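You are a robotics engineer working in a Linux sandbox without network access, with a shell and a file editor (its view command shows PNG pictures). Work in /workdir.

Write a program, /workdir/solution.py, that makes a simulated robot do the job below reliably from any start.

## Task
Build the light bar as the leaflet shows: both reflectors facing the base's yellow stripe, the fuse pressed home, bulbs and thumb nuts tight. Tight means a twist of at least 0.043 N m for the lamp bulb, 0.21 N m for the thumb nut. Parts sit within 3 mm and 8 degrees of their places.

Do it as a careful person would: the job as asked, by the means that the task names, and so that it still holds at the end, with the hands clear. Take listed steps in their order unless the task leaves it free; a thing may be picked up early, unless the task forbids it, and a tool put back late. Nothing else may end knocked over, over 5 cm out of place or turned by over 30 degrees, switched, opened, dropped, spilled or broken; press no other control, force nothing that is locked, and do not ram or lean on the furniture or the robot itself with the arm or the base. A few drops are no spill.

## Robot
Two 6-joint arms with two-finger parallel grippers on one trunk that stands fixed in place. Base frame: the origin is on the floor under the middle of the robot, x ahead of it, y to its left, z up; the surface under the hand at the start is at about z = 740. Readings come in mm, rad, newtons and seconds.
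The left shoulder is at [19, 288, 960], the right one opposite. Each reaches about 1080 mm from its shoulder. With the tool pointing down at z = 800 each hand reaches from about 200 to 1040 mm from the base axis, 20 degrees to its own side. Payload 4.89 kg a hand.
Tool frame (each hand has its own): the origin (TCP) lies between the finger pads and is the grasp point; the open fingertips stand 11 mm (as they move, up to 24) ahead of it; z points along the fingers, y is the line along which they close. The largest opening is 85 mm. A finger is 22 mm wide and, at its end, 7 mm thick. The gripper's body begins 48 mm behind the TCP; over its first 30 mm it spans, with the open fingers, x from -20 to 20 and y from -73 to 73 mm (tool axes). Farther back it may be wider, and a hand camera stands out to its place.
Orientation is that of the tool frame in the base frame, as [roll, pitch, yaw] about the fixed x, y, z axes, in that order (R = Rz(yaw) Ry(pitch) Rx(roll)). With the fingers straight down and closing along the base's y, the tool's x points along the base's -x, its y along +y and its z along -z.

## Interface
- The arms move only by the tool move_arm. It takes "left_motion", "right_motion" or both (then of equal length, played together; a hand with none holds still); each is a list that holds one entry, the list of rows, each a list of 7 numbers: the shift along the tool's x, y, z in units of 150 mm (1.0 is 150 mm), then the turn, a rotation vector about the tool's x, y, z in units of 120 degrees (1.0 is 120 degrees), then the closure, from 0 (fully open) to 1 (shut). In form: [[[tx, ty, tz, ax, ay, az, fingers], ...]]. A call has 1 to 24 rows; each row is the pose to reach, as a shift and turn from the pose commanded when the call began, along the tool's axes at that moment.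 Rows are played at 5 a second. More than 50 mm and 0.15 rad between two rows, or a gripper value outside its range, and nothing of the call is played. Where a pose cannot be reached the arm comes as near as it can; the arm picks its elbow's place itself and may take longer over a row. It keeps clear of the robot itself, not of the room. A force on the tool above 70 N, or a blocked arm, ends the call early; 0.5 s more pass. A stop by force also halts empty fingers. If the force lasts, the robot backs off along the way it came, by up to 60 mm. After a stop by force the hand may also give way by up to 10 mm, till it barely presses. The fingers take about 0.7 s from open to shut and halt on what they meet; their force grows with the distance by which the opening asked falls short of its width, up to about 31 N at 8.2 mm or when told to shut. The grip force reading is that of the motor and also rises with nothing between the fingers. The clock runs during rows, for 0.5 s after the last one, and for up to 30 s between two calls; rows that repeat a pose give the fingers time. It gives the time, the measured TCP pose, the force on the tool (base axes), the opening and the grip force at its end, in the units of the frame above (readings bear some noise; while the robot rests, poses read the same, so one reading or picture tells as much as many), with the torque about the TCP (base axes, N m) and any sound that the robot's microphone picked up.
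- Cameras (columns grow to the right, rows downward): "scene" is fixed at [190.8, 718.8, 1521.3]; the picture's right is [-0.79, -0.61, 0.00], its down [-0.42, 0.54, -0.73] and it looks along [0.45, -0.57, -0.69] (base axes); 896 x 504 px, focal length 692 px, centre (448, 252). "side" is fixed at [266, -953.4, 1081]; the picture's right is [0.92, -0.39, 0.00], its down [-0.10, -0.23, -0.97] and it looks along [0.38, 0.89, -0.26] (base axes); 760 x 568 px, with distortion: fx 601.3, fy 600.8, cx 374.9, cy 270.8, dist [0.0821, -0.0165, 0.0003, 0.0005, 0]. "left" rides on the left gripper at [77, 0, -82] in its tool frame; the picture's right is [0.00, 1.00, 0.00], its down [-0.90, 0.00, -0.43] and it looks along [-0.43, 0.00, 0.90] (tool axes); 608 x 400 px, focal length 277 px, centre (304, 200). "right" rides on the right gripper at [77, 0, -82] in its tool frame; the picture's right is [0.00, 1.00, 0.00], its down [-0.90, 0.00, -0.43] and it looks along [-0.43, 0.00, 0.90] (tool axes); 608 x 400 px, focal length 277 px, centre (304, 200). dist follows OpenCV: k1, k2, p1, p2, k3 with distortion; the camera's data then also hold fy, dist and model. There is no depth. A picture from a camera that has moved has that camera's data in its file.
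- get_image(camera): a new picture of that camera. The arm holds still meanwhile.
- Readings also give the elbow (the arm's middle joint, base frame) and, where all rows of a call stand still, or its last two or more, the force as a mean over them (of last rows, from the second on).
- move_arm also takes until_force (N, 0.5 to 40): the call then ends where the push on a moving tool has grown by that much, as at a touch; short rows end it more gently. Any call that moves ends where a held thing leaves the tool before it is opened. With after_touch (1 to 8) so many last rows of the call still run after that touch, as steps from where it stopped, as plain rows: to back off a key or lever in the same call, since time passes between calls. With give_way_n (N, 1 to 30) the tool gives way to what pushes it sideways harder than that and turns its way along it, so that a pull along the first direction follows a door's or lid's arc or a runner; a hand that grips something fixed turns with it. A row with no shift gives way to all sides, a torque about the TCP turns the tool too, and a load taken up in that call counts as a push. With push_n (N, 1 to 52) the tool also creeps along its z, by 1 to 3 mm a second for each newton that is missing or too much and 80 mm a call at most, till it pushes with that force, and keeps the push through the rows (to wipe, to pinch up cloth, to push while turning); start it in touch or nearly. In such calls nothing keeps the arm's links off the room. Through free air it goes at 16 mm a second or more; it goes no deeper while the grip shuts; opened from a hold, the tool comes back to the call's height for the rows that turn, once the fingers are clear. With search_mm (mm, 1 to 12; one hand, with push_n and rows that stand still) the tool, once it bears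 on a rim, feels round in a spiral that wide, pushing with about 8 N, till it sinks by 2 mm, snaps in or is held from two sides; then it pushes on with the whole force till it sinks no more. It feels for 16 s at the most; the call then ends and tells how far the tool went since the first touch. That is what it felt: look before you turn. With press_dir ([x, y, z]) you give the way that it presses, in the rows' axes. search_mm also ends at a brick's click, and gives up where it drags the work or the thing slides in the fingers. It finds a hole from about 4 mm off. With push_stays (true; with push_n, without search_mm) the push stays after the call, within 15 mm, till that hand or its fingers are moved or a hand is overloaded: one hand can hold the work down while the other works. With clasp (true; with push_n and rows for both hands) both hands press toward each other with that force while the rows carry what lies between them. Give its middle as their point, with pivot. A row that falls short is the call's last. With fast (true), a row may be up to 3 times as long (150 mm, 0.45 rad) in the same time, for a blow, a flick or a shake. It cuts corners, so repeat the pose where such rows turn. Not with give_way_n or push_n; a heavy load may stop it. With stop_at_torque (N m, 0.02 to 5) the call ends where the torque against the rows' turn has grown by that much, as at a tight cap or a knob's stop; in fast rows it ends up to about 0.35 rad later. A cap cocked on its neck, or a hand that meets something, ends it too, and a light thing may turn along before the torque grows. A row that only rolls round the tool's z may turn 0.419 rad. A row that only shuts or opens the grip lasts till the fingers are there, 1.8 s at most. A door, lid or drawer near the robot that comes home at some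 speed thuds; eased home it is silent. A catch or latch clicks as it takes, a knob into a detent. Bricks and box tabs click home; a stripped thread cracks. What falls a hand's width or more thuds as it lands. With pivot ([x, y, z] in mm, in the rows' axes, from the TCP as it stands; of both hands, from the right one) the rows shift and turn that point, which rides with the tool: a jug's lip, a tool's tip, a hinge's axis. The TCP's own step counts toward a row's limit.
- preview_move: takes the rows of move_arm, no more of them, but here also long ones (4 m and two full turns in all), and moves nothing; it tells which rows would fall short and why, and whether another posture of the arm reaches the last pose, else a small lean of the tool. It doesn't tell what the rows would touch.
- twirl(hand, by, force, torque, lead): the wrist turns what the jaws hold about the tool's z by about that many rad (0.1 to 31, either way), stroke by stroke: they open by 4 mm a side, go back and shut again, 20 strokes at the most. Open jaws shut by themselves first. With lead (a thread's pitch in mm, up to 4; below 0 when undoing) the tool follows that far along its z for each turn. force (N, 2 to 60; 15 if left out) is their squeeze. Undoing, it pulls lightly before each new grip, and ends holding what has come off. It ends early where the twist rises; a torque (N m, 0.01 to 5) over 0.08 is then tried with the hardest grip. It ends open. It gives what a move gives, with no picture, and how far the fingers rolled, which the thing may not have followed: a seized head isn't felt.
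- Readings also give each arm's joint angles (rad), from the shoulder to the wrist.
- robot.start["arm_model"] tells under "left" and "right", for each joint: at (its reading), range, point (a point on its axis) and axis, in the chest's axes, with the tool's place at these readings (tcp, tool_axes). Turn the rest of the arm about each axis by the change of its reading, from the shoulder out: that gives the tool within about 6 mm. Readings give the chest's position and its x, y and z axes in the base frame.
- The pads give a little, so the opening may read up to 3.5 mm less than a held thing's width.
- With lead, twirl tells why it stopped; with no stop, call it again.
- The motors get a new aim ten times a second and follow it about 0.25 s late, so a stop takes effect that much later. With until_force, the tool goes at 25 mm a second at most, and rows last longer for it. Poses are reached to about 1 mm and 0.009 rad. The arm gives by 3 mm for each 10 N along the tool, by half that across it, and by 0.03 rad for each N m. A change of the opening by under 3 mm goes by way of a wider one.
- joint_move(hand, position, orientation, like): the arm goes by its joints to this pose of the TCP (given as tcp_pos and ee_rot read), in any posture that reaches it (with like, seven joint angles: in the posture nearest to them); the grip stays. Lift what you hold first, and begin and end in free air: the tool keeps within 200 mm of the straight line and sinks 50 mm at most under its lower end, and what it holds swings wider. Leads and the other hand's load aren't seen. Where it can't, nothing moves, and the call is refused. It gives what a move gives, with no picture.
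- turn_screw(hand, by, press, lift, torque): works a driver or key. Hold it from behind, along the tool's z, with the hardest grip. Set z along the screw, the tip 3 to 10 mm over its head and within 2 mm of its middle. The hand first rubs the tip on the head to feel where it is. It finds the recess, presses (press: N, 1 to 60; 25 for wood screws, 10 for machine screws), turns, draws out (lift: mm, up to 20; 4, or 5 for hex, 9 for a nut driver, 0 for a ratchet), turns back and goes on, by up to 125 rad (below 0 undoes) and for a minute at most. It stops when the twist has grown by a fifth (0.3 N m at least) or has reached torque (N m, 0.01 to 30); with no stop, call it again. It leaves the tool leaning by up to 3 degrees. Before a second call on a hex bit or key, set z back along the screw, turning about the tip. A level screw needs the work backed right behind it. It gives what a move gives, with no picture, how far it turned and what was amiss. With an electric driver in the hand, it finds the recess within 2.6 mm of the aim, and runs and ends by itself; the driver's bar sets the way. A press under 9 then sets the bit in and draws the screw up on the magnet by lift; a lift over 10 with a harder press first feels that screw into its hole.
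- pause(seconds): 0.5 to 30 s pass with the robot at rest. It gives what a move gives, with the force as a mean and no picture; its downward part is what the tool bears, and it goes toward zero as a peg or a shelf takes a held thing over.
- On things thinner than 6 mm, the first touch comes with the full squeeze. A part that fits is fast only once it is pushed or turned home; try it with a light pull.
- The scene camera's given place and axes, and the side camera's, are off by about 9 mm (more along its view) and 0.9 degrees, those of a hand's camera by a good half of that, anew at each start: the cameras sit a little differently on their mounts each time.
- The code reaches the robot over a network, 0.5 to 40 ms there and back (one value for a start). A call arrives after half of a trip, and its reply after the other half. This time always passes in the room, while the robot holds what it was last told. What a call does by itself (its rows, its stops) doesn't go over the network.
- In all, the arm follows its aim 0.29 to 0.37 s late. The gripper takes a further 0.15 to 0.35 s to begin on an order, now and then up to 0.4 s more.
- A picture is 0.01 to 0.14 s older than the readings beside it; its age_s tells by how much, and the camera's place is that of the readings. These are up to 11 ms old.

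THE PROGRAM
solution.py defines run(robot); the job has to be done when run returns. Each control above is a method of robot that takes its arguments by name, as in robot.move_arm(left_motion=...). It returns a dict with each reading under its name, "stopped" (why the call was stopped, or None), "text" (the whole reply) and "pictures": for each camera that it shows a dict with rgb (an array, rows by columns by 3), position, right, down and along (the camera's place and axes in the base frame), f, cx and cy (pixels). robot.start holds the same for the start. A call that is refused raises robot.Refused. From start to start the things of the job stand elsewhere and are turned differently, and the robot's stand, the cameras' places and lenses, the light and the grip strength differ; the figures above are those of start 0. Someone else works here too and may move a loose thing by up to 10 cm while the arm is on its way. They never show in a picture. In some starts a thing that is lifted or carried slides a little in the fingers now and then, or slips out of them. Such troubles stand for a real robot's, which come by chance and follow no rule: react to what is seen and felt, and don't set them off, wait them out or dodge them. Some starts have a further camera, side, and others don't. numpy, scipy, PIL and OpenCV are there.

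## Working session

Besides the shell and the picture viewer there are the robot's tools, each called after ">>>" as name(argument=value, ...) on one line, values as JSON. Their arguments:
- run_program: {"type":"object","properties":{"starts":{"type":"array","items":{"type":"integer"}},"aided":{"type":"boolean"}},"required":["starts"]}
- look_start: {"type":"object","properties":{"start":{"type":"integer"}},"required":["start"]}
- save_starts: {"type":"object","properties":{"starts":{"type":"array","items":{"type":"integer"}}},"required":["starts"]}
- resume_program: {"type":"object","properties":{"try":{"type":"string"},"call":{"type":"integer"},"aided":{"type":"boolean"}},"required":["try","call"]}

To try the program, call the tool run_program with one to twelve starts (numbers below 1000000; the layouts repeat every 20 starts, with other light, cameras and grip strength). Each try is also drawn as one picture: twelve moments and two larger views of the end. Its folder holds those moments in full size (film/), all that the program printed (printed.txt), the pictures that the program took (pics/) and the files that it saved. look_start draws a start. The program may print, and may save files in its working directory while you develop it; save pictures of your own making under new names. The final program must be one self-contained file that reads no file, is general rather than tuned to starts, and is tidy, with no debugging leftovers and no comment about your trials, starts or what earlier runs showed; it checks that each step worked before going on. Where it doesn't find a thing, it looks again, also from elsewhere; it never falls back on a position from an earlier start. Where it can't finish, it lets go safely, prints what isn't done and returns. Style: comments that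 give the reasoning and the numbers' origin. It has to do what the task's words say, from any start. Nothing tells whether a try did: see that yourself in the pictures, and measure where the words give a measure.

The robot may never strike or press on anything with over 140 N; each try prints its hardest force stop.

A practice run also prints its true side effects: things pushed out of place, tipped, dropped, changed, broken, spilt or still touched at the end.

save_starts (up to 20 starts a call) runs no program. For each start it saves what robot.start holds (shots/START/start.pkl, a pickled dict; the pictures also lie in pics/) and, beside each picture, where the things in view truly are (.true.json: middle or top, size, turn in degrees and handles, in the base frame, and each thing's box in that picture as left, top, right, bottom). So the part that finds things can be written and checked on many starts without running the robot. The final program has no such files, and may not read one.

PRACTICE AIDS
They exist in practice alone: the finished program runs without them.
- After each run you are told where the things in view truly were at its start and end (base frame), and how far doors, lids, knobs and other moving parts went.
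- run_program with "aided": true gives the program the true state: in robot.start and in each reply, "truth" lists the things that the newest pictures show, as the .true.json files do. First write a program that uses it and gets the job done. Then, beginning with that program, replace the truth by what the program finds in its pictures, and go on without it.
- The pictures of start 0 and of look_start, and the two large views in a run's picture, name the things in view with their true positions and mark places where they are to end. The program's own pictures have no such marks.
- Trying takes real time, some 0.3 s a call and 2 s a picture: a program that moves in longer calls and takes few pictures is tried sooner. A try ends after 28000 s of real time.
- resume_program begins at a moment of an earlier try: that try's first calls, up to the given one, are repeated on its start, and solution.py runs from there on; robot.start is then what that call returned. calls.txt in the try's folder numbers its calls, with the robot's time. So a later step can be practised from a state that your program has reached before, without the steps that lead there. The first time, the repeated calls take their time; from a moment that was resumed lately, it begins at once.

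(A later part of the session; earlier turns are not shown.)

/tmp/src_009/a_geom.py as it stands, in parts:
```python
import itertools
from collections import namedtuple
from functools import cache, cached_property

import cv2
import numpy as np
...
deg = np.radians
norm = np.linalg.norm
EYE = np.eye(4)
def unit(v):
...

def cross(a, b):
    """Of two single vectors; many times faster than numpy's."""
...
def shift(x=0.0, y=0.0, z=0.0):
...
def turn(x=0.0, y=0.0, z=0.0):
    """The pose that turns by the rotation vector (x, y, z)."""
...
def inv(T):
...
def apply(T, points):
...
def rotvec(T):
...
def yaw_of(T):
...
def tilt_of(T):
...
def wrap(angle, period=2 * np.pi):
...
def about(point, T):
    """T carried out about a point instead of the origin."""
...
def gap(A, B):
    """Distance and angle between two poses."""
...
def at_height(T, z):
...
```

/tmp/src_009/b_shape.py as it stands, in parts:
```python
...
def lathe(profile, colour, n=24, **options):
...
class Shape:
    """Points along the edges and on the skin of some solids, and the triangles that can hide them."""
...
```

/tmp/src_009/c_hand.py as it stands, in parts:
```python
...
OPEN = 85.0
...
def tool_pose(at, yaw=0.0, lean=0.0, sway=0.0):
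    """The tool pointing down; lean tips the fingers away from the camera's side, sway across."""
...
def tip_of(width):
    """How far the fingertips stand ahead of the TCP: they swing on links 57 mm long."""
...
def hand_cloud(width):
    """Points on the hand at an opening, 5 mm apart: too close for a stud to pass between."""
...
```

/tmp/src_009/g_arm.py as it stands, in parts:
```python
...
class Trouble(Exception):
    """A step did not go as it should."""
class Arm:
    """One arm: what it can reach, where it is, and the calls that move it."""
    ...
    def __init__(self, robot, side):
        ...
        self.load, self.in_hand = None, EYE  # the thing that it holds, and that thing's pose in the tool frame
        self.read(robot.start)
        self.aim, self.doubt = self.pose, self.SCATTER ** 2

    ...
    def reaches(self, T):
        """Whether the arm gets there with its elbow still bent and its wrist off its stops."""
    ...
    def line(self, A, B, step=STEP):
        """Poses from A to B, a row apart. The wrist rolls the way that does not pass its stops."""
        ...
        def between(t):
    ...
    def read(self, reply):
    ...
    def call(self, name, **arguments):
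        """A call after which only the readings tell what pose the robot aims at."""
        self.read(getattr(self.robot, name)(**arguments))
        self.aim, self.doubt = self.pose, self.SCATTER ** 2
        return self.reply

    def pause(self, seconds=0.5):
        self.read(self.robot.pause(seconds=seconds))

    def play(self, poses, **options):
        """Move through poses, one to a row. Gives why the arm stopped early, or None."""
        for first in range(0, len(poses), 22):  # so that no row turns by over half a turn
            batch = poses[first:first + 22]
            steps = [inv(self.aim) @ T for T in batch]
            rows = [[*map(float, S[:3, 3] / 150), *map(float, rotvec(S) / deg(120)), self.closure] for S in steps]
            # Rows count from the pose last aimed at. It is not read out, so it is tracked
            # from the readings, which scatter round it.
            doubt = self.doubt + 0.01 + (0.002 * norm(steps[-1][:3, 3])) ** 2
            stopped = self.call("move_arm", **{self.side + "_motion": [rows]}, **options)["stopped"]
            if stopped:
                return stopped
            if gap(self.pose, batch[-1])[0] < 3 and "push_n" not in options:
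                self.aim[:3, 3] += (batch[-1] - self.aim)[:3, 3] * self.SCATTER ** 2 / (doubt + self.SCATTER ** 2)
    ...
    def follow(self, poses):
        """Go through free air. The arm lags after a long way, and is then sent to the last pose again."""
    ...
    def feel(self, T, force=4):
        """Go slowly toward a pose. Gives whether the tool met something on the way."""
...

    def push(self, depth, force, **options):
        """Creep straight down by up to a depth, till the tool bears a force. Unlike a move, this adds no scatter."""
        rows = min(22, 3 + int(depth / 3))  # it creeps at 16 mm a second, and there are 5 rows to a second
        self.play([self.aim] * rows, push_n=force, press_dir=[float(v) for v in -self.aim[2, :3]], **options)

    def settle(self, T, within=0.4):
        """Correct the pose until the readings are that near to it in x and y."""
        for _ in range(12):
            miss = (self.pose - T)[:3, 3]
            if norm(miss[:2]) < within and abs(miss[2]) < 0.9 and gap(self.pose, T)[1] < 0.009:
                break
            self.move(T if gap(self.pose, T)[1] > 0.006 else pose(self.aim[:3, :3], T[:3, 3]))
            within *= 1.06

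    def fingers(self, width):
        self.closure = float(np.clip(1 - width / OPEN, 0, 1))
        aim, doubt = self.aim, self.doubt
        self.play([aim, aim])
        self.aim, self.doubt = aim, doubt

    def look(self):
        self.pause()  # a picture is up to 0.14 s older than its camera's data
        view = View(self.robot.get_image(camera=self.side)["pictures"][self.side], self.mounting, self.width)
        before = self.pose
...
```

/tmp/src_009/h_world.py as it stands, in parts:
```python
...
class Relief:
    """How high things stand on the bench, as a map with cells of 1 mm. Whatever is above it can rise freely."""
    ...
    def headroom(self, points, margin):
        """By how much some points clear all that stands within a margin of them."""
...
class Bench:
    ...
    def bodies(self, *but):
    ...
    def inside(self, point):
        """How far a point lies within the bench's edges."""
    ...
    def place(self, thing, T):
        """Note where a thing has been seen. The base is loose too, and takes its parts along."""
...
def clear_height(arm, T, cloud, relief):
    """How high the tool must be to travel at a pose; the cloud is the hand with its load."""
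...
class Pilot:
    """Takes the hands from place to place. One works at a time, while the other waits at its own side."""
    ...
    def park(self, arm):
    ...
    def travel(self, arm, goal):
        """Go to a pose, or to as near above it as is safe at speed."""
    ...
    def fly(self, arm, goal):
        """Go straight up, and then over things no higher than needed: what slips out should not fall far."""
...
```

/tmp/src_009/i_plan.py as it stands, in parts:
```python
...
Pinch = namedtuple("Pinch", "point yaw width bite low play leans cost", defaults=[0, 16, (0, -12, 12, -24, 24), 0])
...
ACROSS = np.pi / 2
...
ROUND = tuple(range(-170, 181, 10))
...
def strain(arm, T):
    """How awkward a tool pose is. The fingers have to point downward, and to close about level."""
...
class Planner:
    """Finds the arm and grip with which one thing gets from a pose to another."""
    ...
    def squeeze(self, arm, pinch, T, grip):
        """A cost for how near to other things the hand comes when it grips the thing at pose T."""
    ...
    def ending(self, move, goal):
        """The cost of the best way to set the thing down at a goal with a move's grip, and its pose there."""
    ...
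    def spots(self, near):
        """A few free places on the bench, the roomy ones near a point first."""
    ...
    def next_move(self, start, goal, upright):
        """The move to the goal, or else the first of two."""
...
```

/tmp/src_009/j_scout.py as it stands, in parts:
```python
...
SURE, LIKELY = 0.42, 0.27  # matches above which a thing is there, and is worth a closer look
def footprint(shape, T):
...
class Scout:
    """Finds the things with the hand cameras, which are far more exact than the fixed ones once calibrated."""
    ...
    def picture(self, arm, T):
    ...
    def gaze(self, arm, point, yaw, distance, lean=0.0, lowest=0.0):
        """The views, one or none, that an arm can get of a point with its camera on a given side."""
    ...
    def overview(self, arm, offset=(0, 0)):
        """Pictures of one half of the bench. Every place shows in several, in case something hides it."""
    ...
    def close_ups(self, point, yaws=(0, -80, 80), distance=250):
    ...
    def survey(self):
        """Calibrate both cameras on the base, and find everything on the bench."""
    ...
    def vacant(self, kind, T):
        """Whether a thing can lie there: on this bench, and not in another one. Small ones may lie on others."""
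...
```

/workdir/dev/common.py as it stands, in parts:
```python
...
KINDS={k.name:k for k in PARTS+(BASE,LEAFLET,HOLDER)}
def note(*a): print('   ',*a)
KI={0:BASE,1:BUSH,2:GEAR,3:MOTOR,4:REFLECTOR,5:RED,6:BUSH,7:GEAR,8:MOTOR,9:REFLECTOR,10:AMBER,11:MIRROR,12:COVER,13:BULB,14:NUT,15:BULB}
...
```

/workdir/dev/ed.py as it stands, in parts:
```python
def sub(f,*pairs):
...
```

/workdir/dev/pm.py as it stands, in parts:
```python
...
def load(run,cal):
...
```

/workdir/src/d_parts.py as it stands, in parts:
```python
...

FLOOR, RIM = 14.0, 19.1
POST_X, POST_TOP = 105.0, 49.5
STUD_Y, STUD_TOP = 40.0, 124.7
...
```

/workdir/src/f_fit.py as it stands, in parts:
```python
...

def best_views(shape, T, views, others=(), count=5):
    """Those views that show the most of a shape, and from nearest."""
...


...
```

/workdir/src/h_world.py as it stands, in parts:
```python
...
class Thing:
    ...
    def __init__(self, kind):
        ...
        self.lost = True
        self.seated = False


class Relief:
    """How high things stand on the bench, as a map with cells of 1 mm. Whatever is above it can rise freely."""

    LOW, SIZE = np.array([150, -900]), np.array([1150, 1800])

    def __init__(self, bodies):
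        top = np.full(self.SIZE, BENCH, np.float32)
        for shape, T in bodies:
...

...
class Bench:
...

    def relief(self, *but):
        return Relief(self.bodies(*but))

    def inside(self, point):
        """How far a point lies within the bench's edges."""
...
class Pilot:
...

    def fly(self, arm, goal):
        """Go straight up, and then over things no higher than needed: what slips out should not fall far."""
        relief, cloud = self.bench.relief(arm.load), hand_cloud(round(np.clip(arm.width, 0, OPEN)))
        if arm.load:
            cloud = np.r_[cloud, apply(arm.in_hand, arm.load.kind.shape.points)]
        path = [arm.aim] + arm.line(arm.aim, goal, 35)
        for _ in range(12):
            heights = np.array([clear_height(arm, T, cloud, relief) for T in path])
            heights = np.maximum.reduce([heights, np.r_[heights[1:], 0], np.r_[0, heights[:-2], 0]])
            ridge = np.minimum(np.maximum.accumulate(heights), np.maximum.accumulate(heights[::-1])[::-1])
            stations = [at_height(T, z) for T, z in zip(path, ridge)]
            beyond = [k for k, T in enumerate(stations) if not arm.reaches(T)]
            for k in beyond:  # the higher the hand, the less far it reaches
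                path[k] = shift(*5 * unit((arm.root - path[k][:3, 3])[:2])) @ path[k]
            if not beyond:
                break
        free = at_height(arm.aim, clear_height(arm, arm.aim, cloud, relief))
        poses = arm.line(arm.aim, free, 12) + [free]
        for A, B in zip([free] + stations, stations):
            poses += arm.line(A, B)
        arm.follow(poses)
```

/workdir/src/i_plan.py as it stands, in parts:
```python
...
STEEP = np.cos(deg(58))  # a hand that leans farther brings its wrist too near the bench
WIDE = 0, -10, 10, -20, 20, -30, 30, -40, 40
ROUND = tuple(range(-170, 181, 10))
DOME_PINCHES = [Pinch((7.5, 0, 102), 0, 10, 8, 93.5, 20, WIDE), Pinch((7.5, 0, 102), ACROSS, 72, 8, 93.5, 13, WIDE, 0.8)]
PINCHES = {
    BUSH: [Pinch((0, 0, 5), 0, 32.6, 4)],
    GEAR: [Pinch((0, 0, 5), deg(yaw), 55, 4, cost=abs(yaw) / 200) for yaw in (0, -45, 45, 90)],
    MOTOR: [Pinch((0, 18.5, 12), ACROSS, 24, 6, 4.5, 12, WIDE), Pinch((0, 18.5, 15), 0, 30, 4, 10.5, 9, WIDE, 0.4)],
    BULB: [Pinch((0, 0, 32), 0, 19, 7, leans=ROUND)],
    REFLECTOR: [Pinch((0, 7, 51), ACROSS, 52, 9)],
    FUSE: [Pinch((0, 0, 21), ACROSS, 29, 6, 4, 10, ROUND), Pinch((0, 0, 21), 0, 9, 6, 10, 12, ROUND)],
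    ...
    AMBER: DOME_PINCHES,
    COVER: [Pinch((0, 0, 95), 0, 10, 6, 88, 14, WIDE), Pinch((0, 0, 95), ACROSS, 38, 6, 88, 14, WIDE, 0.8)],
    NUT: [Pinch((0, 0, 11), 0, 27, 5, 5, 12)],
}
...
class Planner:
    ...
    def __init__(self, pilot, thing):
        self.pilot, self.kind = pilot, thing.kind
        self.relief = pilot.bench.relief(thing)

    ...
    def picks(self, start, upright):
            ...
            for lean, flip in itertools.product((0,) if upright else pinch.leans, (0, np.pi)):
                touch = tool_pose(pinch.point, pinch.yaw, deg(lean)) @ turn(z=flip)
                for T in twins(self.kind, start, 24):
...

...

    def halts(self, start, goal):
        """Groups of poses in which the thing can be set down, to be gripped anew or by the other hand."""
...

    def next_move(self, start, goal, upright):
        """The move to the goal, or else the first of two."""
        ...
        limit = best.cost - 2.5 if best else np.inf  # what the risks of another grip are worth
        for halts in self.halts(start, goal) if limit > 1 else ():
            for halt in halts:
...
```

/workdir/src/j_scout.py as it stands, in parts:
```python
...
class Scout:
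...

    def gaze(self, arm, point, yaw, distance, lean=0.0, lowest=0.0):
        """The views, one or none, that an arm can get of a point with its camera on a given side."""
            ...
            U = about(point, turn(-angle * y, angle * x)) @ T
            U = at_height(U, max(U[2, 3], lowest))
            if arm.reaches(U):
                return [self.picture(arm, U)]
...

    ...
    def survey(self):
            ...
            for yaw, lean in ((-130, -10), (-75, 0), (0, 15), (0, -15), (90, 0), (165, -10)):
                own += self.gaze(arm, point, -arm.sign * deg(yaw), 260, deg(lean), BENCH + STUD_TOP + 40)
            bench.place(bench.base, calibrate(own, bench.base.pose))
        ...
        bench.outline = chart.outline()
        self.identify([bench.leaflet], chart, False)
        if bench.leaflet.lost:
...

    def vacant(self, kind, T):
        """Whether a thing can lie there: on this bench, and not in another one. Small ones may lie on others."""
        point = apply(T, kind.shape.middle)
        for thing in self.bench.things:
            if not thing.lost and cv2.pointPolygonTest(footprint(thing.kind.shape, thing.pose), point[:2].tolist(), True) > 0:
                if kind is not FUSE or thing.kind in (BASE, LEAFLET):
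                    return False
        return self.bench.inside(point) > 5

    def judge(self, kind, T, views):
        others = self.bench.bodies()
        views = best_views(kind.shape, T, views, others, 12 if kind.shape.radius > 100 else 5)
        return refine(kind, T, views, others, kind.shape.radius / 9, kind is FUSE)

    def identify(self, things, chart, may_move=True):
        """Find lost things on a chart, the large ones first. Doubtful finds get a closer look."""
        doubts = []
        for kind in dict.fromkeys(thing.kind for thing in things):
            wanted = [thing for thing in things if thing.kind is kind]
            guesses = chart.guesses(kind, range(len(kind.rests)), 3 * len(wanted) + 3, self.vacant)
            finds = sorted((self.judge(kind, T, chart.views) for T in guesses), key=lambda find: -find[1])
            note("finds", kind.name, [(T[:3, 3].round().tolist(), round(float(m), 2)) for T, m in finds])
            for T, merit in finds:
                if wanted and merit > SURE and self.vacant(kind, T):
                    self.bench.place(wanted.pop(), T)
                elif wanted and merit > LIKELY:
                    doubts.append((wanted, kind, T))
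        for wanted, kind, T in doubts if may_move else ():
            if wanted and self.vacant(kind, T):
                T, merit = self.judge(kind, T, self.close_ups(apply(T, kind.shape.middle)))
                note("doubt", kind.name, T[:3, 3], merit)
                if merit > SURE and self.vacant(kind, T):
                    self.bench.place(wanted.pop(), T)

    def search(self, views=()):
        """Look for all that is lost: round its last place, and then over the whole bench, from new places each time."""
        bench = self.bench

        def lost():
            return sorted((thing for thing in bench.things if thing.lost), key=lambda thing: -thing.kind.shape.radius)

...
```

```bash
cd /workdir/dev && python - <<'E'
from ed import *
sub('a_geom.py','import itertools\nfrom collections import namedtuple\n','import itertools\nimport re\nfrom collections import namedtuple\nfrom contextlib import suppress\n')
sub('g_arm.py',
'''        self.read(robot.start)
''','''        self.held = OPEN  # the opening at which it took that thing
        self.read(robot.start)
''',
'''        self.read(getattr(self.robot, name)(**arguments))
        self.aim, self.doubt = self.pose, self.SCATTER ** 2
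        return self.reply

    def pause(self, seconds=0.5):
        self.read(self.robot.pause(seconds=seconds))
''','''        try:
            self.read(getattr(self.robot, name)(**arguments))
        except self.robot.Refused as refusal:
            raise Trouble(f"the {self.side} arm refused a move ({refusal})") from None
        self.aim, self.doubt = self.pose, self.SCATTER ** 2
        self.mind_load()
        return self.reply

    def pause(self, seconds=0.5):
        self.read(self.robot.pause(seconds=seconds))
        self.mind_load()

    def mind_load(self):
        thing = self.load
        if thing:
            thing.pose = self.pose @ self.in_hand
            if self.width < self.held - 4:
                self.load = None
                thing.lose("has slipped out of the fingers")
''')
between('g_arm.py','    def push(self','    def fingers(','''    def push(self, depth, force, **options):
        """Creep straight down by up to a depth, till the tool bears a force; a force below 0 pulls up.

        Unlike a move, this adds no scatter. It goes at 2 mm a second for each newton, and a row lasts 0.2 s.
        """
        for rows in range(4 + int(max(depth, 0) / (0.36 * abs(force))), 0, -22):
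            way = -np.sign(force) * self.aim[2, :3]
            self.play([self.aim] * min(rows, 22), push_n=abs(force), press_dir=way.tolist(), **options)

    def settle(self, T, within=0.4):
        """Try for a pose until the foot of what is held, or else the TCP, is that near to its place in x and y."""
        point = self.in_hand[:3, 3] * bool(self.load)
        for attempt in range(12):
            miss = apply(self.pose, point) - apply(T, point)
            askew = gap(self.pose, T)[1] > 0.008 + 0.001 * attempt
            if norm(miss[:2]) < within * 1.06 ** attempt and abs(miss[2]) < 1 and not askew:
                break
            goal = T if askew else pose(self.aim[:3, :3], apply(T, point) - self.pose[:3, :3] @ point)
            if gap(goal, self.aim)[0] < 0.6:  # the arm ignores a smaller step
                goal = at_height(goal, self.aim[2, 3] + np.copysign(0.6, (goal - self.aim)[2, 3]))
            self.move(goal)

''')
sub('h_world.py',
'''        self.seated = False

''','''        self.seated = False

    def lose(self, why):
        """Give up the step at hand, and have the thing looked for again."""
        self.lost, self.seated = True, False
        raise Trouble(f"the {self.kind.name} {why}")

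''',
'''    def __init__(self, bodies):
        top = np.full(self.SIZE, BENCH, np.float32)''','''    def __init__(self, bodies, floor=BENCH):
        top = np.full(self.SIZE, floor, np.float32)''',
'''    def relief(self, *but):
        return Relief(self.bodies(*but))

''','''    def missing(self):
        """The things to be looked for, the large ones first. The job can be done without the holder."""
        lost = [thing for thing in self.things if thing.lost]
        return sorted(lost, key=lambda thing: -thing.kind.shape.radius) if lost != [self.holder] else []

''')
between('h_world.py','    def fly(self',None,'''    def fly(self, arm, goal):
        """Go straight up, and then over things no higher than needed: what slips out should not fall far."""
        # A missing thing may stand anywhere, but none is taller than the studs.
        relief = Relief(self.bench.bodies(arm.load), BENCH + STUD_TOP * bool(self.bench.missing()))
        cloud = hand_cloud(round(np.clip(arm.width, 0, OPEN)))
        cloud = np.r_[cloud, apply(arm.in_hand, arm.load.kind.shape.points) if arm.load else hand_cloud(OPEN)]
        path = [arm.aim] + arm.line(arm.aim, goal, 30)
        for _ in range(20):
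            # The arm lags by about two rows, so each height is gained that much earlier and kept that much longer.
            heights = np.pad([clear_height(arm, T, cloud, relief) for T in path], 2)
            heights = np.array([max(heights[k:k + 5]) for k in range(len(path))])
            ridge = np.minimum(np.maximum.accumulate(heights), np.maximum.accumulate(heights[::-1])[::-1])
            stations = [at_height(T, z) for T, z in zip(path, ridge)]
            beyond = [k for k, T in enumerate(stations) if not arm.reaches(T)]
            for k in beyond:  # the higher the hand, the less far it reaches
                path[k] = shift(*5 * unit((arm.root - path[k][:3, 3])[:2])) @ path[k]
            if not beyond:
                break
        first, last = (at_height(T, clear_height(arm, T, cloud, relief)) for T in (arm.aim, goal))
        poses = list(filter(arm.reaches, arm.line(arm.aim, first, 12))) or [arm.aim]
        for station in poses[-1:] + stations + [last] * bool(arm.reaches(last)):
            poses += arm.line(poses[-1], station)
        arm.follow(poses)


''')
sub('i_plan.py',
'pilot.bench.relief(thing)','Relief(pilot.bench.bodies(thing))',
'WIDE = 0, -10, 10, -20, 20, -30, 30, -40, 40','WIDE = tuple(range(-50, 51, 10))',
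'Pinch((7.5, 0, 102), 0, 10, 8,','Pinch((7.5, 0, 102), 0, 12, 8,',
'Pinch((0, 0, 95), 0, 10, 6,','Pinch((0, 0, 95), 0, 12, 6,',
'deg(yaw), 55, 4,','deg(yaw), 56, 4,',
'[Pinch((0, 7, 51), ACROSS, 52, 9)]','[Pinch((0, 7, 51), ACROSS, 52, 9, leans=ROUND), Pinch((0, 17, 52), 0, 4.5, 7, leans=ROUND, cost=2)]',
'[Pinch((0, 0, 11), 0, 27, 5, 5, 12)]','[Pinch((0, 0, 11), 0, 27.5, 5, 5, 12, ROUND)]')
between('i_plan.py','    def halts(self','    def next_move(','''    def halts(self, near, use_holder):
        """Groups of poses in which the thing can be set down, to be gripped anew or by the other hand."""
        holder = self.pilot.bench.holder
        if use_holder and self.kind in STANDS and not holder.lost:
            stands = (holder.pose @ stand for stand in STANDS[self.kind])
            yield [T for T in stands if self.relief.headroom(T[None, :3, 3], 8) > -11]  # if empty: they are 10 mm deep
        for spot in self.spots(near):
            yield [shift(*spot, BENCH) @ turn(z=deg(yaw)) @ rest for rest in self.kind.steady
                   for yaw in range(0, 360 if tilt_of(rest) > 0.1 else 360 // (self.kind.fold or 8), 45)]

    def refuge(self, move):
        """What becomes of a move that cannot be finished: one that sets the thing down nearby."""
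        for halts in self.halts(move.arm.pose[:2, 3] * [0.8, 1], self.kind is BULB):
            cost, goal = min((self.ending(move, halt) for halt in halts), key=lambda way: way[0], default=(np.inf, None))
            if cost < np.inf:
                return move._replace(goal=goal)
        return move._replace(goal=move.start)

''')
sub('i_plan.py','self.halts(start, goal) if','self.halts(goal[:2, 3] * [0.8, 0.5], tilt_of(start) > deg(30)) if')
sub('j_scout.py',
'lean=0.0, lowest=0.0):','lean=0.0):',
'''            U = at_height(U, max(U[2, 3], lowest))
''','',
', deg(lean), BENCH + STUD_TOP + 40)',', deg(lean))',
'self.identify([bench.leaflet], chart, False)','self.identify([bench.leaflet], chart)')
between('j_scout.py','    def vacant(',None,'''    def vacant(self, kind, T):
        """Whether a thing can lie there: on the bench or on the base, and not in another thing."""
        point = apply(T, kind.shape.middle)
        under = {thing.kind for thing in self.bench.things if not thing.lost
                 and cv2.pointPolygonTest(footprint(thing.kind.shape, thing.pose), point[:2].tolist(), True) > 0}
        if BASE in under:
            return kind not in under and kind.bottom(T) > BENCH + FLOOR - 5
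        if under:  # only what is small lies on top of other things
            return kind.shape.radius < 30 and not under & {kind, LEAFLET} and kind.bottom(T) > BENCH + 2 - 5 * (kind is FUSE)
        return kind.bottom(T) < BENCH + 8 and self.bench.inside(point) > 5

    def judge(self, kind, T, views, loose):
        others = self.bench.bodies()
        views = best_views(kind.shape, T, views, others, 12 if kind.shape.radius > 100 else 5)
        return refine(kind, T, views, others, max(3.0, kind.shape.radius / 9), loose)

    def identify(self, things, chart, any_way=False):
        """Find things on a chart. With any_way they may have fallen, as the fuse always has.
        Doubtful finds get a closer look."""
        doubts = []
        for kind in dict.fromkeys(thing.kind for thing in things):
            wanted = [thing for thing in things if thing.kind is kind]
            loose = kind is FUSE or (any_way and kind in PARTS)
            guesses = chart.guesses(kind, [0], 3 * len(wanted) + 2, self.vacant)
            if loose:
                guesses += chart.guesses(kind, range(1, len(kind.rests)), 6, self.vacant)
            if loose and any_way:
                guesses += [thing.pose for thing in wanted if thing.pose is not None]
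                for ground in (FLOOR, ROOF) if kind in (COVER, NUT) else (FLOOR,):
                    guesses += chart.guesses(kind, range(len(kind.rests)), 4, self.vacant, ground)
            finds = sorted((self.judge(kind, T, chart.views, loose) for T in guesses), key=lambda find: -find[1])
            note("finds", kind.name, [(T[:3, 3].round().tolist(), round(np.degrees(tilt_of(T))), round(float(m), 2)) for T, m in finds[:5]])
            for T, merit in finds:
                if wanted and merit > SURE and self.vacant(kind, T):
                    self.bench.place(wanted.pop(), T)
                elif wanted and merit > LIKELY:
                    doubts.append((wanted, kind, T, loose))
        for wanted, kind, T, loose in doubts:
            if wanted and kind is not LEAFLET and self.vacant(kind, T):
                T, merit = self.judge(kind, T, self.close_ups(apply(T, kind.shape.middle)), loose)
                note("doubt", kind.name, T[:3, 3], merit)
                if merit > (SURE + LIKELY) / 2 and self.vacant(kind, T):
                    self.bench.place(wanted.pop(), T)

    def search(self, views=()):
        """Look for all that is missing: round its last place, and then over the whole bench, from new places each time."""
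        bench = self.bench
        for thing in bench.missing():
            if thing.lost and thing.pose is not None:
                point = np.r_[thing.pose[:2, 3], BENCH]
                chart = Chart(self.close_ups(point, distance=330), point[:2] - 220, point[:2] + 220)
                self.identify(bench.missing(), chart, True)
        for offset in ((0, 0), (-60, 50), (40, -70)):
            if bench.missing():
                fresh = views or [view for arm in self.pilot.arms for view in self.overview(arm, offset)]
                self.identify(bench.missing(), Chart(fresh, bench.outline.min(0), bench.outline.max(0)), not views)
                views = ()


''')
sub('d_parts.py','FLOOR, RIM = 14.0, 19.1\n','FLOOR, RIM, ROOF = 14.0, 19.1, 108.0  # heights of the base\'s floor and rim, and of the domes on it\n')
between('f_fit.py','def best_views(','def best_views(','''def refine_held(kind, T, view, others, point):
    """Fit a thing that is pinched at a point. Gives its pose, its match and whether it has slid.

    Between the pads it can only slide and swing. One picture hardly tells a slide down from
    one aside, so that is considered only if the thing does not show where it should.
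    """
    shape, across = kind.shape, unit(view.tool[:3, 1] * [1, 1, 0])
    axes = pose(np.array([cross(across, EYE[2]), across, EYE[2, :3]]).T, apply(T, point))

    def fitted(U, spread, reaches):
        U = fit(shape, U, [view], spread, reaches, others, axes)
        return U, match(shape, U, [view], others)

    still, merit = fitted(T, (1, 0.1, 1e-3, 1e-5, 1e-5, 0.01), (3, 2, 1.5, 1.5))
    note("held", kind.name, (inv(axes) @ still @ inv(T) @ axes)[:3, 3], round(merit, 2))
    if merit > 0.4 and alike(kind, still, T, 1.0, deg(2)):
        return still, merit, False
    starts = (axes @ shift(x, 0, z) @ turn(y=deg(swing)) @ inv(axes) @ T
              for x, z, swing in itertools.product((-3, 0, 3), (0, -4), (-8, 0, 8)))
    slid, better = max((fitted(U, (1, 0.1, 1, 1e-5, 0.04, 0.01), (6, 4, 3, 2, 1.5, 1.5)) for U in starts),
                       key=lambda pair: pair[1] - gap(pair[0], T)[0] / 200)
    note("slid?", (inv(axes) @ slid @ inv(T) @ axes)[:3, 3], np.degrees(rotvec(inv(axes) @ slid @ inv(T) @ axes)), round(better, 2))
    if alike(kind, still, T, 1.0, deg(2)) and better < merit + 0.1:
        return still, merit, False
    return slid, better, True


''')
E
cat > ../src/k_handler.py <<'E'
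# ---------------------------------------------------------------------------
# Taking things, and putting them in their seats
# ---------------------------------------------------------------------------

class Seat:
    """A part's place on the base, or on the holder.

    Its gates are the heights above it at which the part enters a close fit,
    and proud is how far above it the part comes to rest before it is fastened.
    """

    def __init__(self, host, kind, place, gates, proud=0.0):
        self.host, self.kind, self.place, self.gates, self.proud = host, kind, place, gates, proud
        self.thing = None

    @property
    def pose(self):
        return self.host.pose @ self.place

    @property
    def done(self):
        return bool(self.thing and self.thing.seated)

    def holds(self, thing):
        """Whether a thing is seen to sit here, with some margin to the job's 3 mm and 8 degrees."""
        return not thing.lost and alike(self.kind, thing.pose, self.pose, 2.6, deg(5))


STUDS = Shape([lathe([(2.9, ROOF), (2.9, STUD_TOP - 2), (2, STUD_TOP)], "steel", 12, at=shift(y=side * STUD_Y))
               for side in BOTH], 0.7)


class Handler:
    def __init__(self, pilot, scout):
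        self.pilot, self.scout, self.bench = pilot, scout, pilot.bench

    def sight(self, thing, views, leeway=6.0, least=LIKELY):
        """Measure a thing anew. Gives whether it is still about where it was."""
        T, merit = refine(thing.kind, thing.pose, views, self.bench.bodies(thing), leeway)
        note("sight", thing.kind.name, (T - thing.pose)[:3, 3], np.degrees(yaw_of(T @ inv(thing.pose))).round(2), round(merit, 2))
        if merit > least:
            self.bench.place(thing, T)
        return merit > least

    def locate(self, seat, view):
        """Measure anew what a seat belongs to. Under the domes, little but the studs shows of the base."""
        host = seat.host
        if seat.kind in (COVER, NUT):
            others = self.bench.bodies(host)
            T = fit(STUDS, host.pose, [view], (0.3, 0.3, 1e-3, 1e-5, 1e-5, 0.002), others=others)
            note("studs", (T - host.pose)[:3, 3], np.degrees(yaw_of(T @ inv(host.pose))).round(2), round(edge_match(STUDS, T, [view], others), 2))
            if edge_match(STUDS, T, [view], others) > LIKELY:
                self.bench.place(host, T)
        elif not self.sight(host, [view], least=SURE) and seat.kind not in (RED, AMBER):
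            host.lose("is not where it was")

    # Taking

    def approach(self, thing, goal, upright, least):
        """Bring a hand over a thing, and plan its move from what that hand's camera sees."""
        move = Planner(self.pilot, thing).next_move(thing.pose, goal, upright)
        for _ in range(4):
            if not self.sight(thing, [self.scout.picture(move.arm, shift(z=50) @ move.start @ move.grip)], least=least):
                thing.lose("is not where it was")
            seen, move = move, Planner(self.pilot, thing).next_move(thing.pose, goal, upright)
            if move.arm is seen.arm:
                break
        note("move", move.arm.side, round(move.cost, 2), move.pinch.width, np.degrees(np.pi - tilt_of(move.start @ move.grip)).round(), np.degrees(np.pi - tilt_of(move.goal @ move.grip)).round(), move.goal[:3, 3])
        return move

    def take(self, thing, move):
        arm, pinch, tool = move.arm, move.pinch, move.start @ move.grip
        arm.fingers(pinch.width + pinch.play)
        self.pilot.travel(arm, tool)
        if arm.feel(tool) and gap(arm.pose, tool)[0] > 2.5:
            thing.lose("could not be reached: the fingers met something")
        arm.settle(tool, 0.8)
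        miss = inv(arm.pose) @ tool
        arm.fingers(pinch.width - 6 if thing.kind is BULB else 0)  # glass gets three quarters of the full squeeze
        note("gripped", arm.width, pinch.width)
        if abs(arm.width - pinch.width) > 3.5:
            thing.lose("is not between the fingers")
        # The pads centre the part and square it up.
        arm.in_hand = shift(miss[0, 3], 0, miss[2, 3]) @ turn(y=rotvec(miss)[1]) @ inv(move.grip)
        arm.load, arm.held = thing, arm.width
        note(peek(arm))

    def measure(self, move):
        """See how the part lies in the hand. Gives the picture, and whether the part was made out in it."""
        arm, thing = move.arm, move.arm.load
        view = arm.look()
        T, merit, slid = refine_held(thing.kind, view.tool @ arm.in_hand, view, self.bench.bodies(thing), move.pinch.point)
        if merit > LIKELY:
            thing.pose, arm.in_hand = T, inv(view.tool) @ T
        return view, merit > LIKELY

    # Putting down

    def let_go(self, move):
        arm = move.arm
        arm.load = None
        arm.fingers(move.pinch.width + move.pinch.play)
        self.pilot.travel(arm, shift(z=45) @ arm.aim)

    def set_down(self, move):
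        """Leave the held thing on the bench or in the holder, at the move's goal."""
        arm, thing, holder = move.arm, move.arm.load, self.bench.holder
        places = [place for place in STANDS.get(thing.kind, ()) if not holder.lost and gap(holder.pose @ place, move.goal)[0] < 1]
        if places:
            self.insert(move, Seat(holder, thing.kind, places[0], [10]))
        else:
            self.pilot.travel(arm, move.goal @ inv(arm.in_hand))
            self.measure(move)
            if not arm.feel(shift(z=4) @ move.goal @ inv(arm.in_hand), 3):
                arm.push(7, 3)
        self.let_go(move)
        thing.pose = move.goal
        thing.lost = not self.sight(thing, [arm.look()])

    def recover(self, move):
        """After trouble, get the hand empty and into free air."""
        arm = move.arm
        with suppress(Trouble):
            arm.pause(1.0)  # if the part has gone, the fingers shut meanwhile
            if arm.load:
                return self.set_down(Planner(self.pilot, arm.load).refuge(move))
        with suppress(Trouble):
            if arm.load:  # as a last resort, it is lowered onto whatever is below
                arm.load.lost = True
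                arm.feel(at_height(arm.aim, BENCH), 3)
        with suppress(Trouble):
            self.let_go(move)

    # Inserting

    def seat_pose(self, arm, seat):
        """The tool's pose with the held part on its seat, turned no more than needed."""
        T = seat.pose
        if seat.kind is REFLECTOR:  # it has to fit both the post and the pins of the gear, which has some play
            gear = self.gear_under(seat).pose
            T = shift(*(gear - T)[:2, 3] * 0.7) @ T @ turn(z=wrap(yaw_of(gear) - yaw_of(T), np.pi))
        spin = yaw_of(inv(T) @ arm.pose @ arm.in_hand)
        if seat.kind.fold:
            spin -= wrap(spin, 2 * np.pi / seat.kind.fold)
        return T @ turn(z=spin) @ inv(arm.in_hand)

    def gear_under(self, seat):
        return min((part for part in self.bench.parts if part.kind is GEAR), key=lambda gear: gap(gear.pose, seat.pose)[0])

    def height(self, arm, seat):
        return (arm.pose @ arm.in_hand - seat.pose)[2, 3]

    def line_up(self, move, seat):
        """One picture tells both how the part lies in the hand and where its seat is, so the camera's errors cancel."""
        view, seen = self.measure(move)
        if not seen:
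            raise Trouble(f"the {seat.kind.name} has shifted in the fingers")
        self.locate(seat, view)
        return view

    def lower(self, move, seat):
        """Thread the part through the seat's gates. Gives whether it went all the way."""
        arm = move.arm
        for gate in seat.gates:
            if arm.feel(shift(z=gate + 3) @ self.seat_pose(arm, seat)):
                note("early touch", self.height(arm, seat))
                return False
            self.line_up(move, seat)
            arm.settle(shift(z=gate + 3) @ self.seat_pose(arm, seat))
        note("before push", (arm.pose @ arm.in_hand - seat.pose)[:3, 3])
        for options in ({}, {"search_mm": 3}, {}):  # the base is loose, so the push stays light
            arm.push(0 if options else self.height(arm, seat), 5, **options)
            note("pushed", options, (arm.pose @ arm.in_hand - seat.pose)[:3, 3], arm.force)
            if self.height(arm, seat) < seat.proud + 2.2:  # the lowest ledge that a part can catch on is 4 mm high
                return True
        return False

    def insert(self, move, seat):
        arm = move.arm
        for _ in range(2):
            # From 30 mm above the first gate, the camera sees the seat past the part.
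            self.pilot.travel(arm, shift(z=seat.gates[0] + 30) @ move.goal @ inv(arm.in_hand))
            view = self.line_up(move, seat)
            if seat.kind is REFLECTOR:
                self.sight(self.gear_under(seat), [view], 0)
            note(extra_look(self, arm, seat))
            above = at_height(self.seat_pose(arm, seat), arm.aim[2, 3] - 5)
            if gap(above, arm.aim)[0] > 5.5 and arm.reaches(above):
                arm.move(above)
            if self.lower(move, seat):
                return
        raise Trouble(f"the {seat.kind.name} does not go into its place")


E
git rm -q --cached ../src/k_fitter.py 2>/dev/null; rm ../src/k_fitter.py; cat > ../src/l_fitter.py <<'E'
# ---------------------------------------------------------------------------
# The assembly
# ---------------------------------------------------------------------------

def leaflet_steps(base):
    """The seats in the leaflet's order; those of one step may be filled either way round."""
    def on_posts(kind, z, *tops, proud=0.0):
        gates = [top - z for top in (*tops, POST_TOP)]
        return [Seat(base, kind, shift(side * POST_X, 0, z), gates, proud) for side in BOTH]

    return [
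        on_posts(BUSH, FLOOR),
        on_posts(GEAR, FLOOR + 10),
        [Seat(base, MOTOR, shift(side * CRADLE_X, CRADLE_Y - 18.5, 19.5), [5]) for side in BOTH],
        on_posts(BULB, 37, proud=5.5),
        on_posts(REFLECTOR, FLOOR + 20, 85),
        [Seat(base, FUSE, SOCKET @ shift(z=FLOOR), [10], 6.5)],
        [Seat(base, MIRROR, DIAGONAL @ shift(z=FLOOR), [12])],
        [Seat(base, RED, HALF @ shift(96.5, 0, FLOOR), [10])],
        [Seat(base, AMBER, shift(96.5, 0, FLOOR), [10])],
        [Seat(base, COVER, shift(z=22.5), [87, 18])],
        [Seat(base, NUT, shift(0, side * STUD_Y, 111), [14], 6.0) for side in BOTH],
    ]


# The torques are about half as much again as the job asks for.
Thread = namedtuple("Thread", "lead torque")
THREADS = {BULB: Thread(3.0, 0.07), NUT: Thread(1.0, 0.3)}


class Fitter:
    ATTEMPTS = 8  # grips for one seat

    def __init__(self, robot):
        self.bench = Bench()
        self.pilot = Pilot(robot, self.bench)
        self.scout = Scout(self.pilot)
        self.handler = Handler(self.pilot, self.scout)
        self.steps = leaflet_steps(self.bench.base)

    # Fastening

    def screw(self, arm, seat):
        """Twirl the held part down its thread till the twist shows it tight."""
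        thread, thing = THREADS[seat.kind], arm.load
        arm.load, rolled, stopped = None, 0.0, None
        needed = 2 * np.pi * seat.proud / thread.lead
        while not stopped and rolled < needed + 20:
            reply = arm.call("twirl", hand=arm.side, by=25, force=12, torque=thread.torque, lead=thread.lead)
            rolled += max(1.0, float(re.search(r"fingers rolled: (\S+)", reply["text"])[1]))
            stopped = reply["stopped"]
            note("twirl", stopped, rolled, self.handler.height(arm, seat))
        if "torque asked for" not in (stopped or "") or rolled < needed / 2:
            thing.lose("did not run down its thread")

    def press(self, arm, seat):
        """Press the held fuse home, and try it with a light pull."""
        for force in (10, 15, 20, 25, 30, 3, -2, 5):
            arm.push(2, force)
            note("press", force, self.handler.height(arm, seat), arm.force)

    # One seat

    def confirm(self, thing, seat, views):
        thing.pose = min(twins(thing.kind, seat.pose), key=lambda T: gap(T, thing.pose)[1])
        seen = self.handler.sight(thing, views, 3)
        note("SEATED", seat.kind.name, seen, (inv(seat.pose) @ thing.pose)[:3, 3], np.degrees(yaw_of(inv(seat.pose) @ thing.pose)).round(1))
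        if not (seen and seat.holds(thing)):
            thing.lose("does not seem to sit in its place")

    def install(self, move, seat):
        arm, thing = move.arm, move.arm.load
        self.handler.insert(move, seat)
        note(peek(arm))
        if seat.kind in THREADS:
            self.screw(arm, seat)
        elif seat.kind is FUSE:
            self.press(arm, seat)
        elif seat.kind is REFLECTOR and abs(angle := yaw_of(seat.pose @ inv(thing.pose))) > deg(2):
            arm.move(about(seat.pose[:3, 3], turn(z=angle)) @ arm.aim)  # its gear turns along
        seat.thing = thing
        self.handler.let_go(move)
        note(finger_press(self, arm, thing, seat))
        view = arm.look()
        self.handler.locate(seat, view)
        self.confirm(thing, seat, [view])

    def choose(self, seat):
        """The loose part for a seat; of two, the one on the seat's side."""
        things = [part for part in self.bench.parts if part.kind is seat.kind and not (part.seated or part.lost)]
        if not things or seat.host.lost:
            raise LookupError(f"the {(seat.host if things else seat).kind.name} is nowhere to be seen")
        return max(things, key=lambda thing: thing.pose[1, 3] * (seat.pose - seat.host.pose)[1, 3])

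    def fill(self, seat):
        """Get a part into a seat, whatever slips or is moved meanwhile."""
        for attempt in range(self.ATTEMPTS + 1):
            note("=====", seat.kind.name, attempt)
            move = None
            try:
                self.scout.search()
                if seat.thing and seat.holds(seat.thing):
                    seat.thing.seated = True
                    return
                seat.thing, thing = None, self.choose(seat)
                if attempt == self.ATTEMPTS:
                    break
                if seat.kind in (RED, AMBER, COVER):  # held, these hide the base, so that is measured first
                    arm = Planner(self.pilot, thing).next_move(thing.pose, seat.pose, False).arm
                    self.handler.sight(seat.host, self.scout.gaze(arm, seat.pose[:3, 3], 0, 250))
                move = self.handler.approach(thing, seat.pose, seat.kind in THREADS, LIKELY if attempt else SURE)
                self.handler.take(thing, move)
                if alike(seat.kind, move.goal, seat.pose, 1, 0.1):
                    self.install(move, seat)
                else:
                    self.handler.set_down(move)
            except Trouble as trouble:
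                print(f"Trying again: {trouble}.")
                if move:
                    self.handler.recover(move)
        raise Trouble(f"the {seat.kind.name} could not be fitted")

    # The whole job

    def build(self):
        self.scout.survey()
        for step in self.steps:
            # The hand that is already over the bench does its own side first.
            side = -sum(arm.sign for arm in self.pilot.parked)
            for seat in sorted(step, key=lambda seat: -side * seat.pose[1, 3]):
                if not seat.done:
                    note(checkpoint(self))
                    self.fill(seat)

    def finish(self):
        note(checkpoint(self))
        for arm in self.pilot.arms:
            with suppress(Trouble):
                self.pilot.park(arm)
        undone = [seat.kind.name for step in self.steps for seat in step if not seat.done]
        print(f"Not fitted: {', '.join(undone)}." if undone else "The light bar is built.")


def run(robot):
    fitter = Fitter(robot)
    try:
        fitter.build()
    except (Trouble, LookupError) as trouble:
        print(f"Stopping: {trouble}.")
    fitter.finish()
E
cat > log.py <<'E'
import pickle,time,re,traceback,resource,os
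np.set_printoptions(suppress=True,precision=2,linewidth=170);cv2.setNumThreads(1)
class Logged:
    def __init__(s,r): s.r=r;s.start=r.start;s.Refused=r.Refused;s.n=0;s.f=open('log.txt','w');s.seen=set();s.keys=set(r.start);s.truth(r.start)
    def truth(s,r):
        t=r.get('truth') or []
        if isinstance(t,dict): t=t.get('things') or [x for v in t.values() for x in (v.get('things',[]) if isinstance(v,dict) else v)]
        for x in t:
            try: k=(x['name'],tuple(x['centre']),x.get('yaw'),x.get('tilt'),tuple(x.get('foot_top_z',())))
            except Exception: k=(str(x)[:200],)
            if k not in s.seen: s.seen.add(k);print('#T',*k,file=s.f,flush=True)
    def __getattr__(s,name):
        def f(**k):
            s.n+=1
            r=getattr(s.r,name)(**k)
            h=k.get('hand') or ('left' if 'left_motion' in k else 'right' if 'right_motion' in k else None)
            o={a:b for a,b in k.items() if 'motion' not in a and a!='press_dir'}
            extra=[l for l in r['text'].split('\n') if l.strip() and not re.match(r'(time|left_|right_|chest|truth|stopped|left joints|right joints)',l)]
            new={a:b for a,b in r.items() if a not in s.keys and not re.match('left_|right_|truth|left joints|right joints',a)}
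            if h:
                n=len(k[h+'_motion'][0]) if h+'_motion' in k else ''
                print(s.n,name,h,n,o or '',f"t={r['time']}",r[h+'_tcp_pos'],r[h+'_ee_rot'],'F',r[h+'_wrist_force'],'M',r[h+'_moment'],'w',r[h+'_grip_width'],r[h+'_grasp_force'],r['stopped'] or '',' | '.join(extra)[:400],str(new)[:300] if new else '',file=s.f,flush=True)
            else: print(s.n,name,o,str(new)[:300] if new else '',file=s.f,flush=True)
            try: s.truth(r)
            except Exception as e: print('#T?',e,file=s.f)
            return r
        return f
_LOG=None;_VIEWS=[]
def note(*a):
    if len(a)!=1 or a[0] is not None: print('##',*a,file=_LOG.f,flush=True)
def checkpoint(F):
    b=F.bench
    pickle.dump(dict(things=[{k:v for k,v in vars(t).items() if k!='kind'} for t in b.things],outline=b.outline,seats=[b.things.index(s.thing) if s.thing else None for st in F.steps for s in st],arms=[dict(m=vars(a.mounting),bias=a.bias,closure=a.closure,parked=a in F.pilot.parked) for a in F.pilot.arms]),open(f'ck{_LOG.n}.pkl','wb'))
    note('checkpoint',_LOG.n)
_look=Arm.look
def _logged_look(a):
    v=_look(a);b=_F.bench
    _VIEWS.append(dict(side=a.side,width=a.width,offset=a.mounting.offset,slack=a.mounting.slack,bench=a.mounting.bench,call=_LOG.n,load=b.things.index(a.load) if a.load else None,in_hand=a.in_hand,things=[(t.kind.name,t.pose,t.lost,t.seated) for t in b.things]))
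    note('view',len(_VIEWS)-1);pickle.dump(_VIEWS,open('views.pkl','wb'));return v
Arm.look=_logged_look
_run=run;_init=Fitter.__init__
def _logged_init(F,robot):
    global _F
    _init(F,robot);_F=F
    if RESUME:
        d=pickle.load(open(RESUME,'rb'));robot.n=int(re.findall(r'ck(\d+)',RESUME)[0]);F.bench.outline=d['outline'];F.scout.survey=lambda:None
        for t,x in zip(F.bench.things,d['things']): vars(t).update(x)
        for s,x in zip([s for st in F.steps for s in st],d['seats']): s.thing=x and F.bench.things[x]
        for a,x in zip(F.pilot.arms,d['arms']):
            vars(a.mounting).update(x['m']);a.bias=x['bias'];a.closure=x['closure'];a.aim=a.pose
            if x['parked']: F.pilot.parked.add(a)
Fitter.__init__=_logged_init
_print=print
def print(*a,**k):
    _print(*a,**k)
    if 'file' not in k: note('PRINT',*a)
class Overtime(BaseException): pass
_search=Scout.search
def _timed_search(S,*a):
    if time.time()-_T0>LIMIT: raise Overtime
    return _search(S,*a)
Scout.search=_timed_search;LIMIT=5400
def run(robot):
    global _LOG,_T0
    _LOG=Logged(robot);_T0=time.time()
    try: _run(_LOG)
    except Overtime: print('OVERTIME')
    print('real',round(time.time()-_T0),'cpu',round(time.process_time()),'MB',resource.getrusage(0).ru_maxrss//1000)
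E
cat > x1.py <<'E'
# experiments of batch 10
def peek(arm): arm.look()
def extra_look(H,arm,seat):
    if seat.kind is NUT:
        home=arm.aim;T=home@shift(-60)
        if arm.reaches(T):
            arm.move(T);v=arm.look();arm.move(home)
def finger_press(F,arm,fuse,seat):
    if fuse.kind is not FUSE: return
    arm.look()
    top=apply(seat.pose,[0,0,29+tip_of(0)])
    P=Planner(F.pilot,fuse);pinch=Pinch((0,0,0),0,0,0,0,0)
    tool=min((tool_pose(top,yaw_of(seat.pose)+yaw) for yaw in (0,np.pi,np.pi/2,-np.pi/2)),key=lambda T:strain(arm,T)+P.squeeze(arm,pinch,T,EYE))
    if strain(arm,tool)+P.squeeze(arm,pinch,tool,EYE)==np.inf: return
    arm.fingers(0);F.pilot.travel(arm,tool);arm.feel(shift(z=12)@tool)
    for force in (4,15,35,4):
        arm.push(13 if force==4 else 5,force);note("finger press",force,(arm.pose-tool)[:3,3],arm.force)
    F.scout.picture(arm,shift(z=45)@arm.aim)
_fill=Fitter.fill;_missing=Bench.missing;_GONE=[]
Bench.missing=lambda b:[t for t in _missing(b) if t not in _GONE]
def _go_on(F,seat):
    try: _fill(F,seat)
    except Exception as e:
        print('GIVEN UP',repr(e),'' if isinstance(e,Trouble) or type(e) is LookupError else traceback.format_exc());_GONE.extend(t for t in F.bench.things if t.lost and t is not F.bench.base)
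        for a in F.pilot.arms:
            if a.load: a.load.lost=True;_GONE.append(a.load);a.load=None;a.fingers(a.width+12)
Fitter.fill=_go_on;Fitter.ATTEMPTS=5
E
sed -i 's/def note(\*a): print/def peek(*a): pass\ndef note(*a): print/' common.py; python build.py x1.py; python t6.py 0 1 4 8 & python t6.py 11 15 17 18 > /tmp/o2; wait; cat /tmp/o2
```

```text
1928 lines
== start 0
  motor      right c=1.74 w=24 tilt 30/30 roll 2.4/-0.2 [ 484. -267.]  0.4s
  motor      left  c=1.92 w=24 tilt 30/30 roll 1.2/0.3 [504. 258.]  0.3s
  fuse       left  c=2.59 w=29 tilt 40/50 roll 0.3/-2.8 [609.  85.]  0.2s
== start 1
  bush       right c=0.65 w=32.6 tilt 12/12 roll -0.9/-0.1 [ 727. -378.]  0.3s
  motor      right c=1.61 w=24 tilt 30/30 roll -1.2/-0.1 [ 529. -223.]  0.3s
  motor      left  c=2.92 w=24 tilt 30/30 roll 1.4/0.4 [931. 190.]  0.3s
  fuse       right c=1.75 w=29 tilt 10/10 roll -0.9/0.1 [ 536. -122.] -> [ 561. -315.  744.] 7.7s
  fuse       right c=2.36 w=29 tilt 50/40 roll 0.0/-0.4 [ 561. -315.]  0.1s
== start 4
  motor      right c=2.19 w=24 tilt 30/30 roll -1.6/2.8 [ 597. -360.]  0.1s
  motor      left  c=2.20 w=30 tilt 10/10 roll 0.9/-1.3 [764. 238.]  0.1s
  fuse       right c=0.12 w=29 tilt 0/0 roll -2.0/-0.3 [ 809. -309.] -> [621. -90. 744.] 0.5s
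  fuse       right c=2.40 w=29 tilt 40/50 roll -0.2/-0.4 [621. -90.]  0.1s
  amber dome right c=1.19 w=12 tilt 20/20 roll 0.8/-2.0 [1002. -347.]  0.1s
== start 8
  motor      right c=2.18 w=30 tilt 10/10 roll -0.8/1.2 [ 616. -235.]  0.1s
  motor      left  c=1.70 w=30 tilt 0/0 roll -0.5/1.7 [577. 368.]  0.1s
  fuse       left  c=2.52 w=29 tilt 40/50 roll 2.3/0.2 [687.  13.]  0.1s
  red dome   left  c=1.85 w=72 tilt 20/20 roll -0.2/0.1 [1034.  289.]  0.1s
  cover      right c=0.61 w=12 tilt 10/10 roll -0.2/1.2 [ 712. -267.]  0.1s
== start 11
  motor      right c=2.35 w=30 tilt 10/10 roll 2.5/1.1 [ 505. -265.]  0.4s
  motor      left  c=1.67 w=24 tilt 30/30 roll 1.8/0.1 [562. 418.]  0.3s
  fuse       right c=2.57 w=29 tilt 50/40 roll 1.6/-0.6 [577. -52.]  0.2s
== start 15
  motor      right c=2.29 w=24 tilt 20/20 roll 1.1/-0.4 [ 831. -481.]  0.3s
  motor      left  c=1.74 w=24 tilt 30/30 roll -2.3/0.3 [782. 367.]  0.3s
  fuse       left  c=2.37 w=29 tilt 50/40 roll 0.6/0.5 [746. 239.] -> [619.  11. 745.] 3.9s
  fuse       right c=1.30 w=9 tilt 0/0 roll 1.1/1.3 [619.  11.]  0.3s
  red dome   left  c=0.79 w=12 tilt 10/10 roll -0.1/2.1 [995. 362.]  0.1s
== start 17
  motor      right c=2.89 w=24 tilt 30/30 roll 2.0/-0.3 [ 451. -392.]  0.1s
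  motor      left  c=1.65 w=24 tilt 30/30 roll 1.6/0.2 [685. 483.]  0.2sTraceback (most recent call last):
  File "/workdir/dev/t6.py", line 12, in <module>
    for S,t in zip(sorted((B@S for S in seats),key=lambda T:T[1,3]),sorted((t for t in b.parts if t.kind is k),key=lambda t:t.pose[1,3])):
                                                                    ~~~~~~^^^^^^^^^^^^^^^^^^^^^^^^^^^^^^^^^^^^^^^^^^^^^^^^^^^^^^^^^^^^^^
  File "/workdir/dev/t6.py", line 12, in <lambda>
    for S,t in zip(sorted((B@S for S in seats),key=lambda T:T[1,3]),sorted((t for t in b.parts if t.kind is k),key=lambda t:t.pose[1,3])):
                                                                                                                            ~~~~~~^^^^^
TypeError: 'NoneType' object is not subscriptable
```

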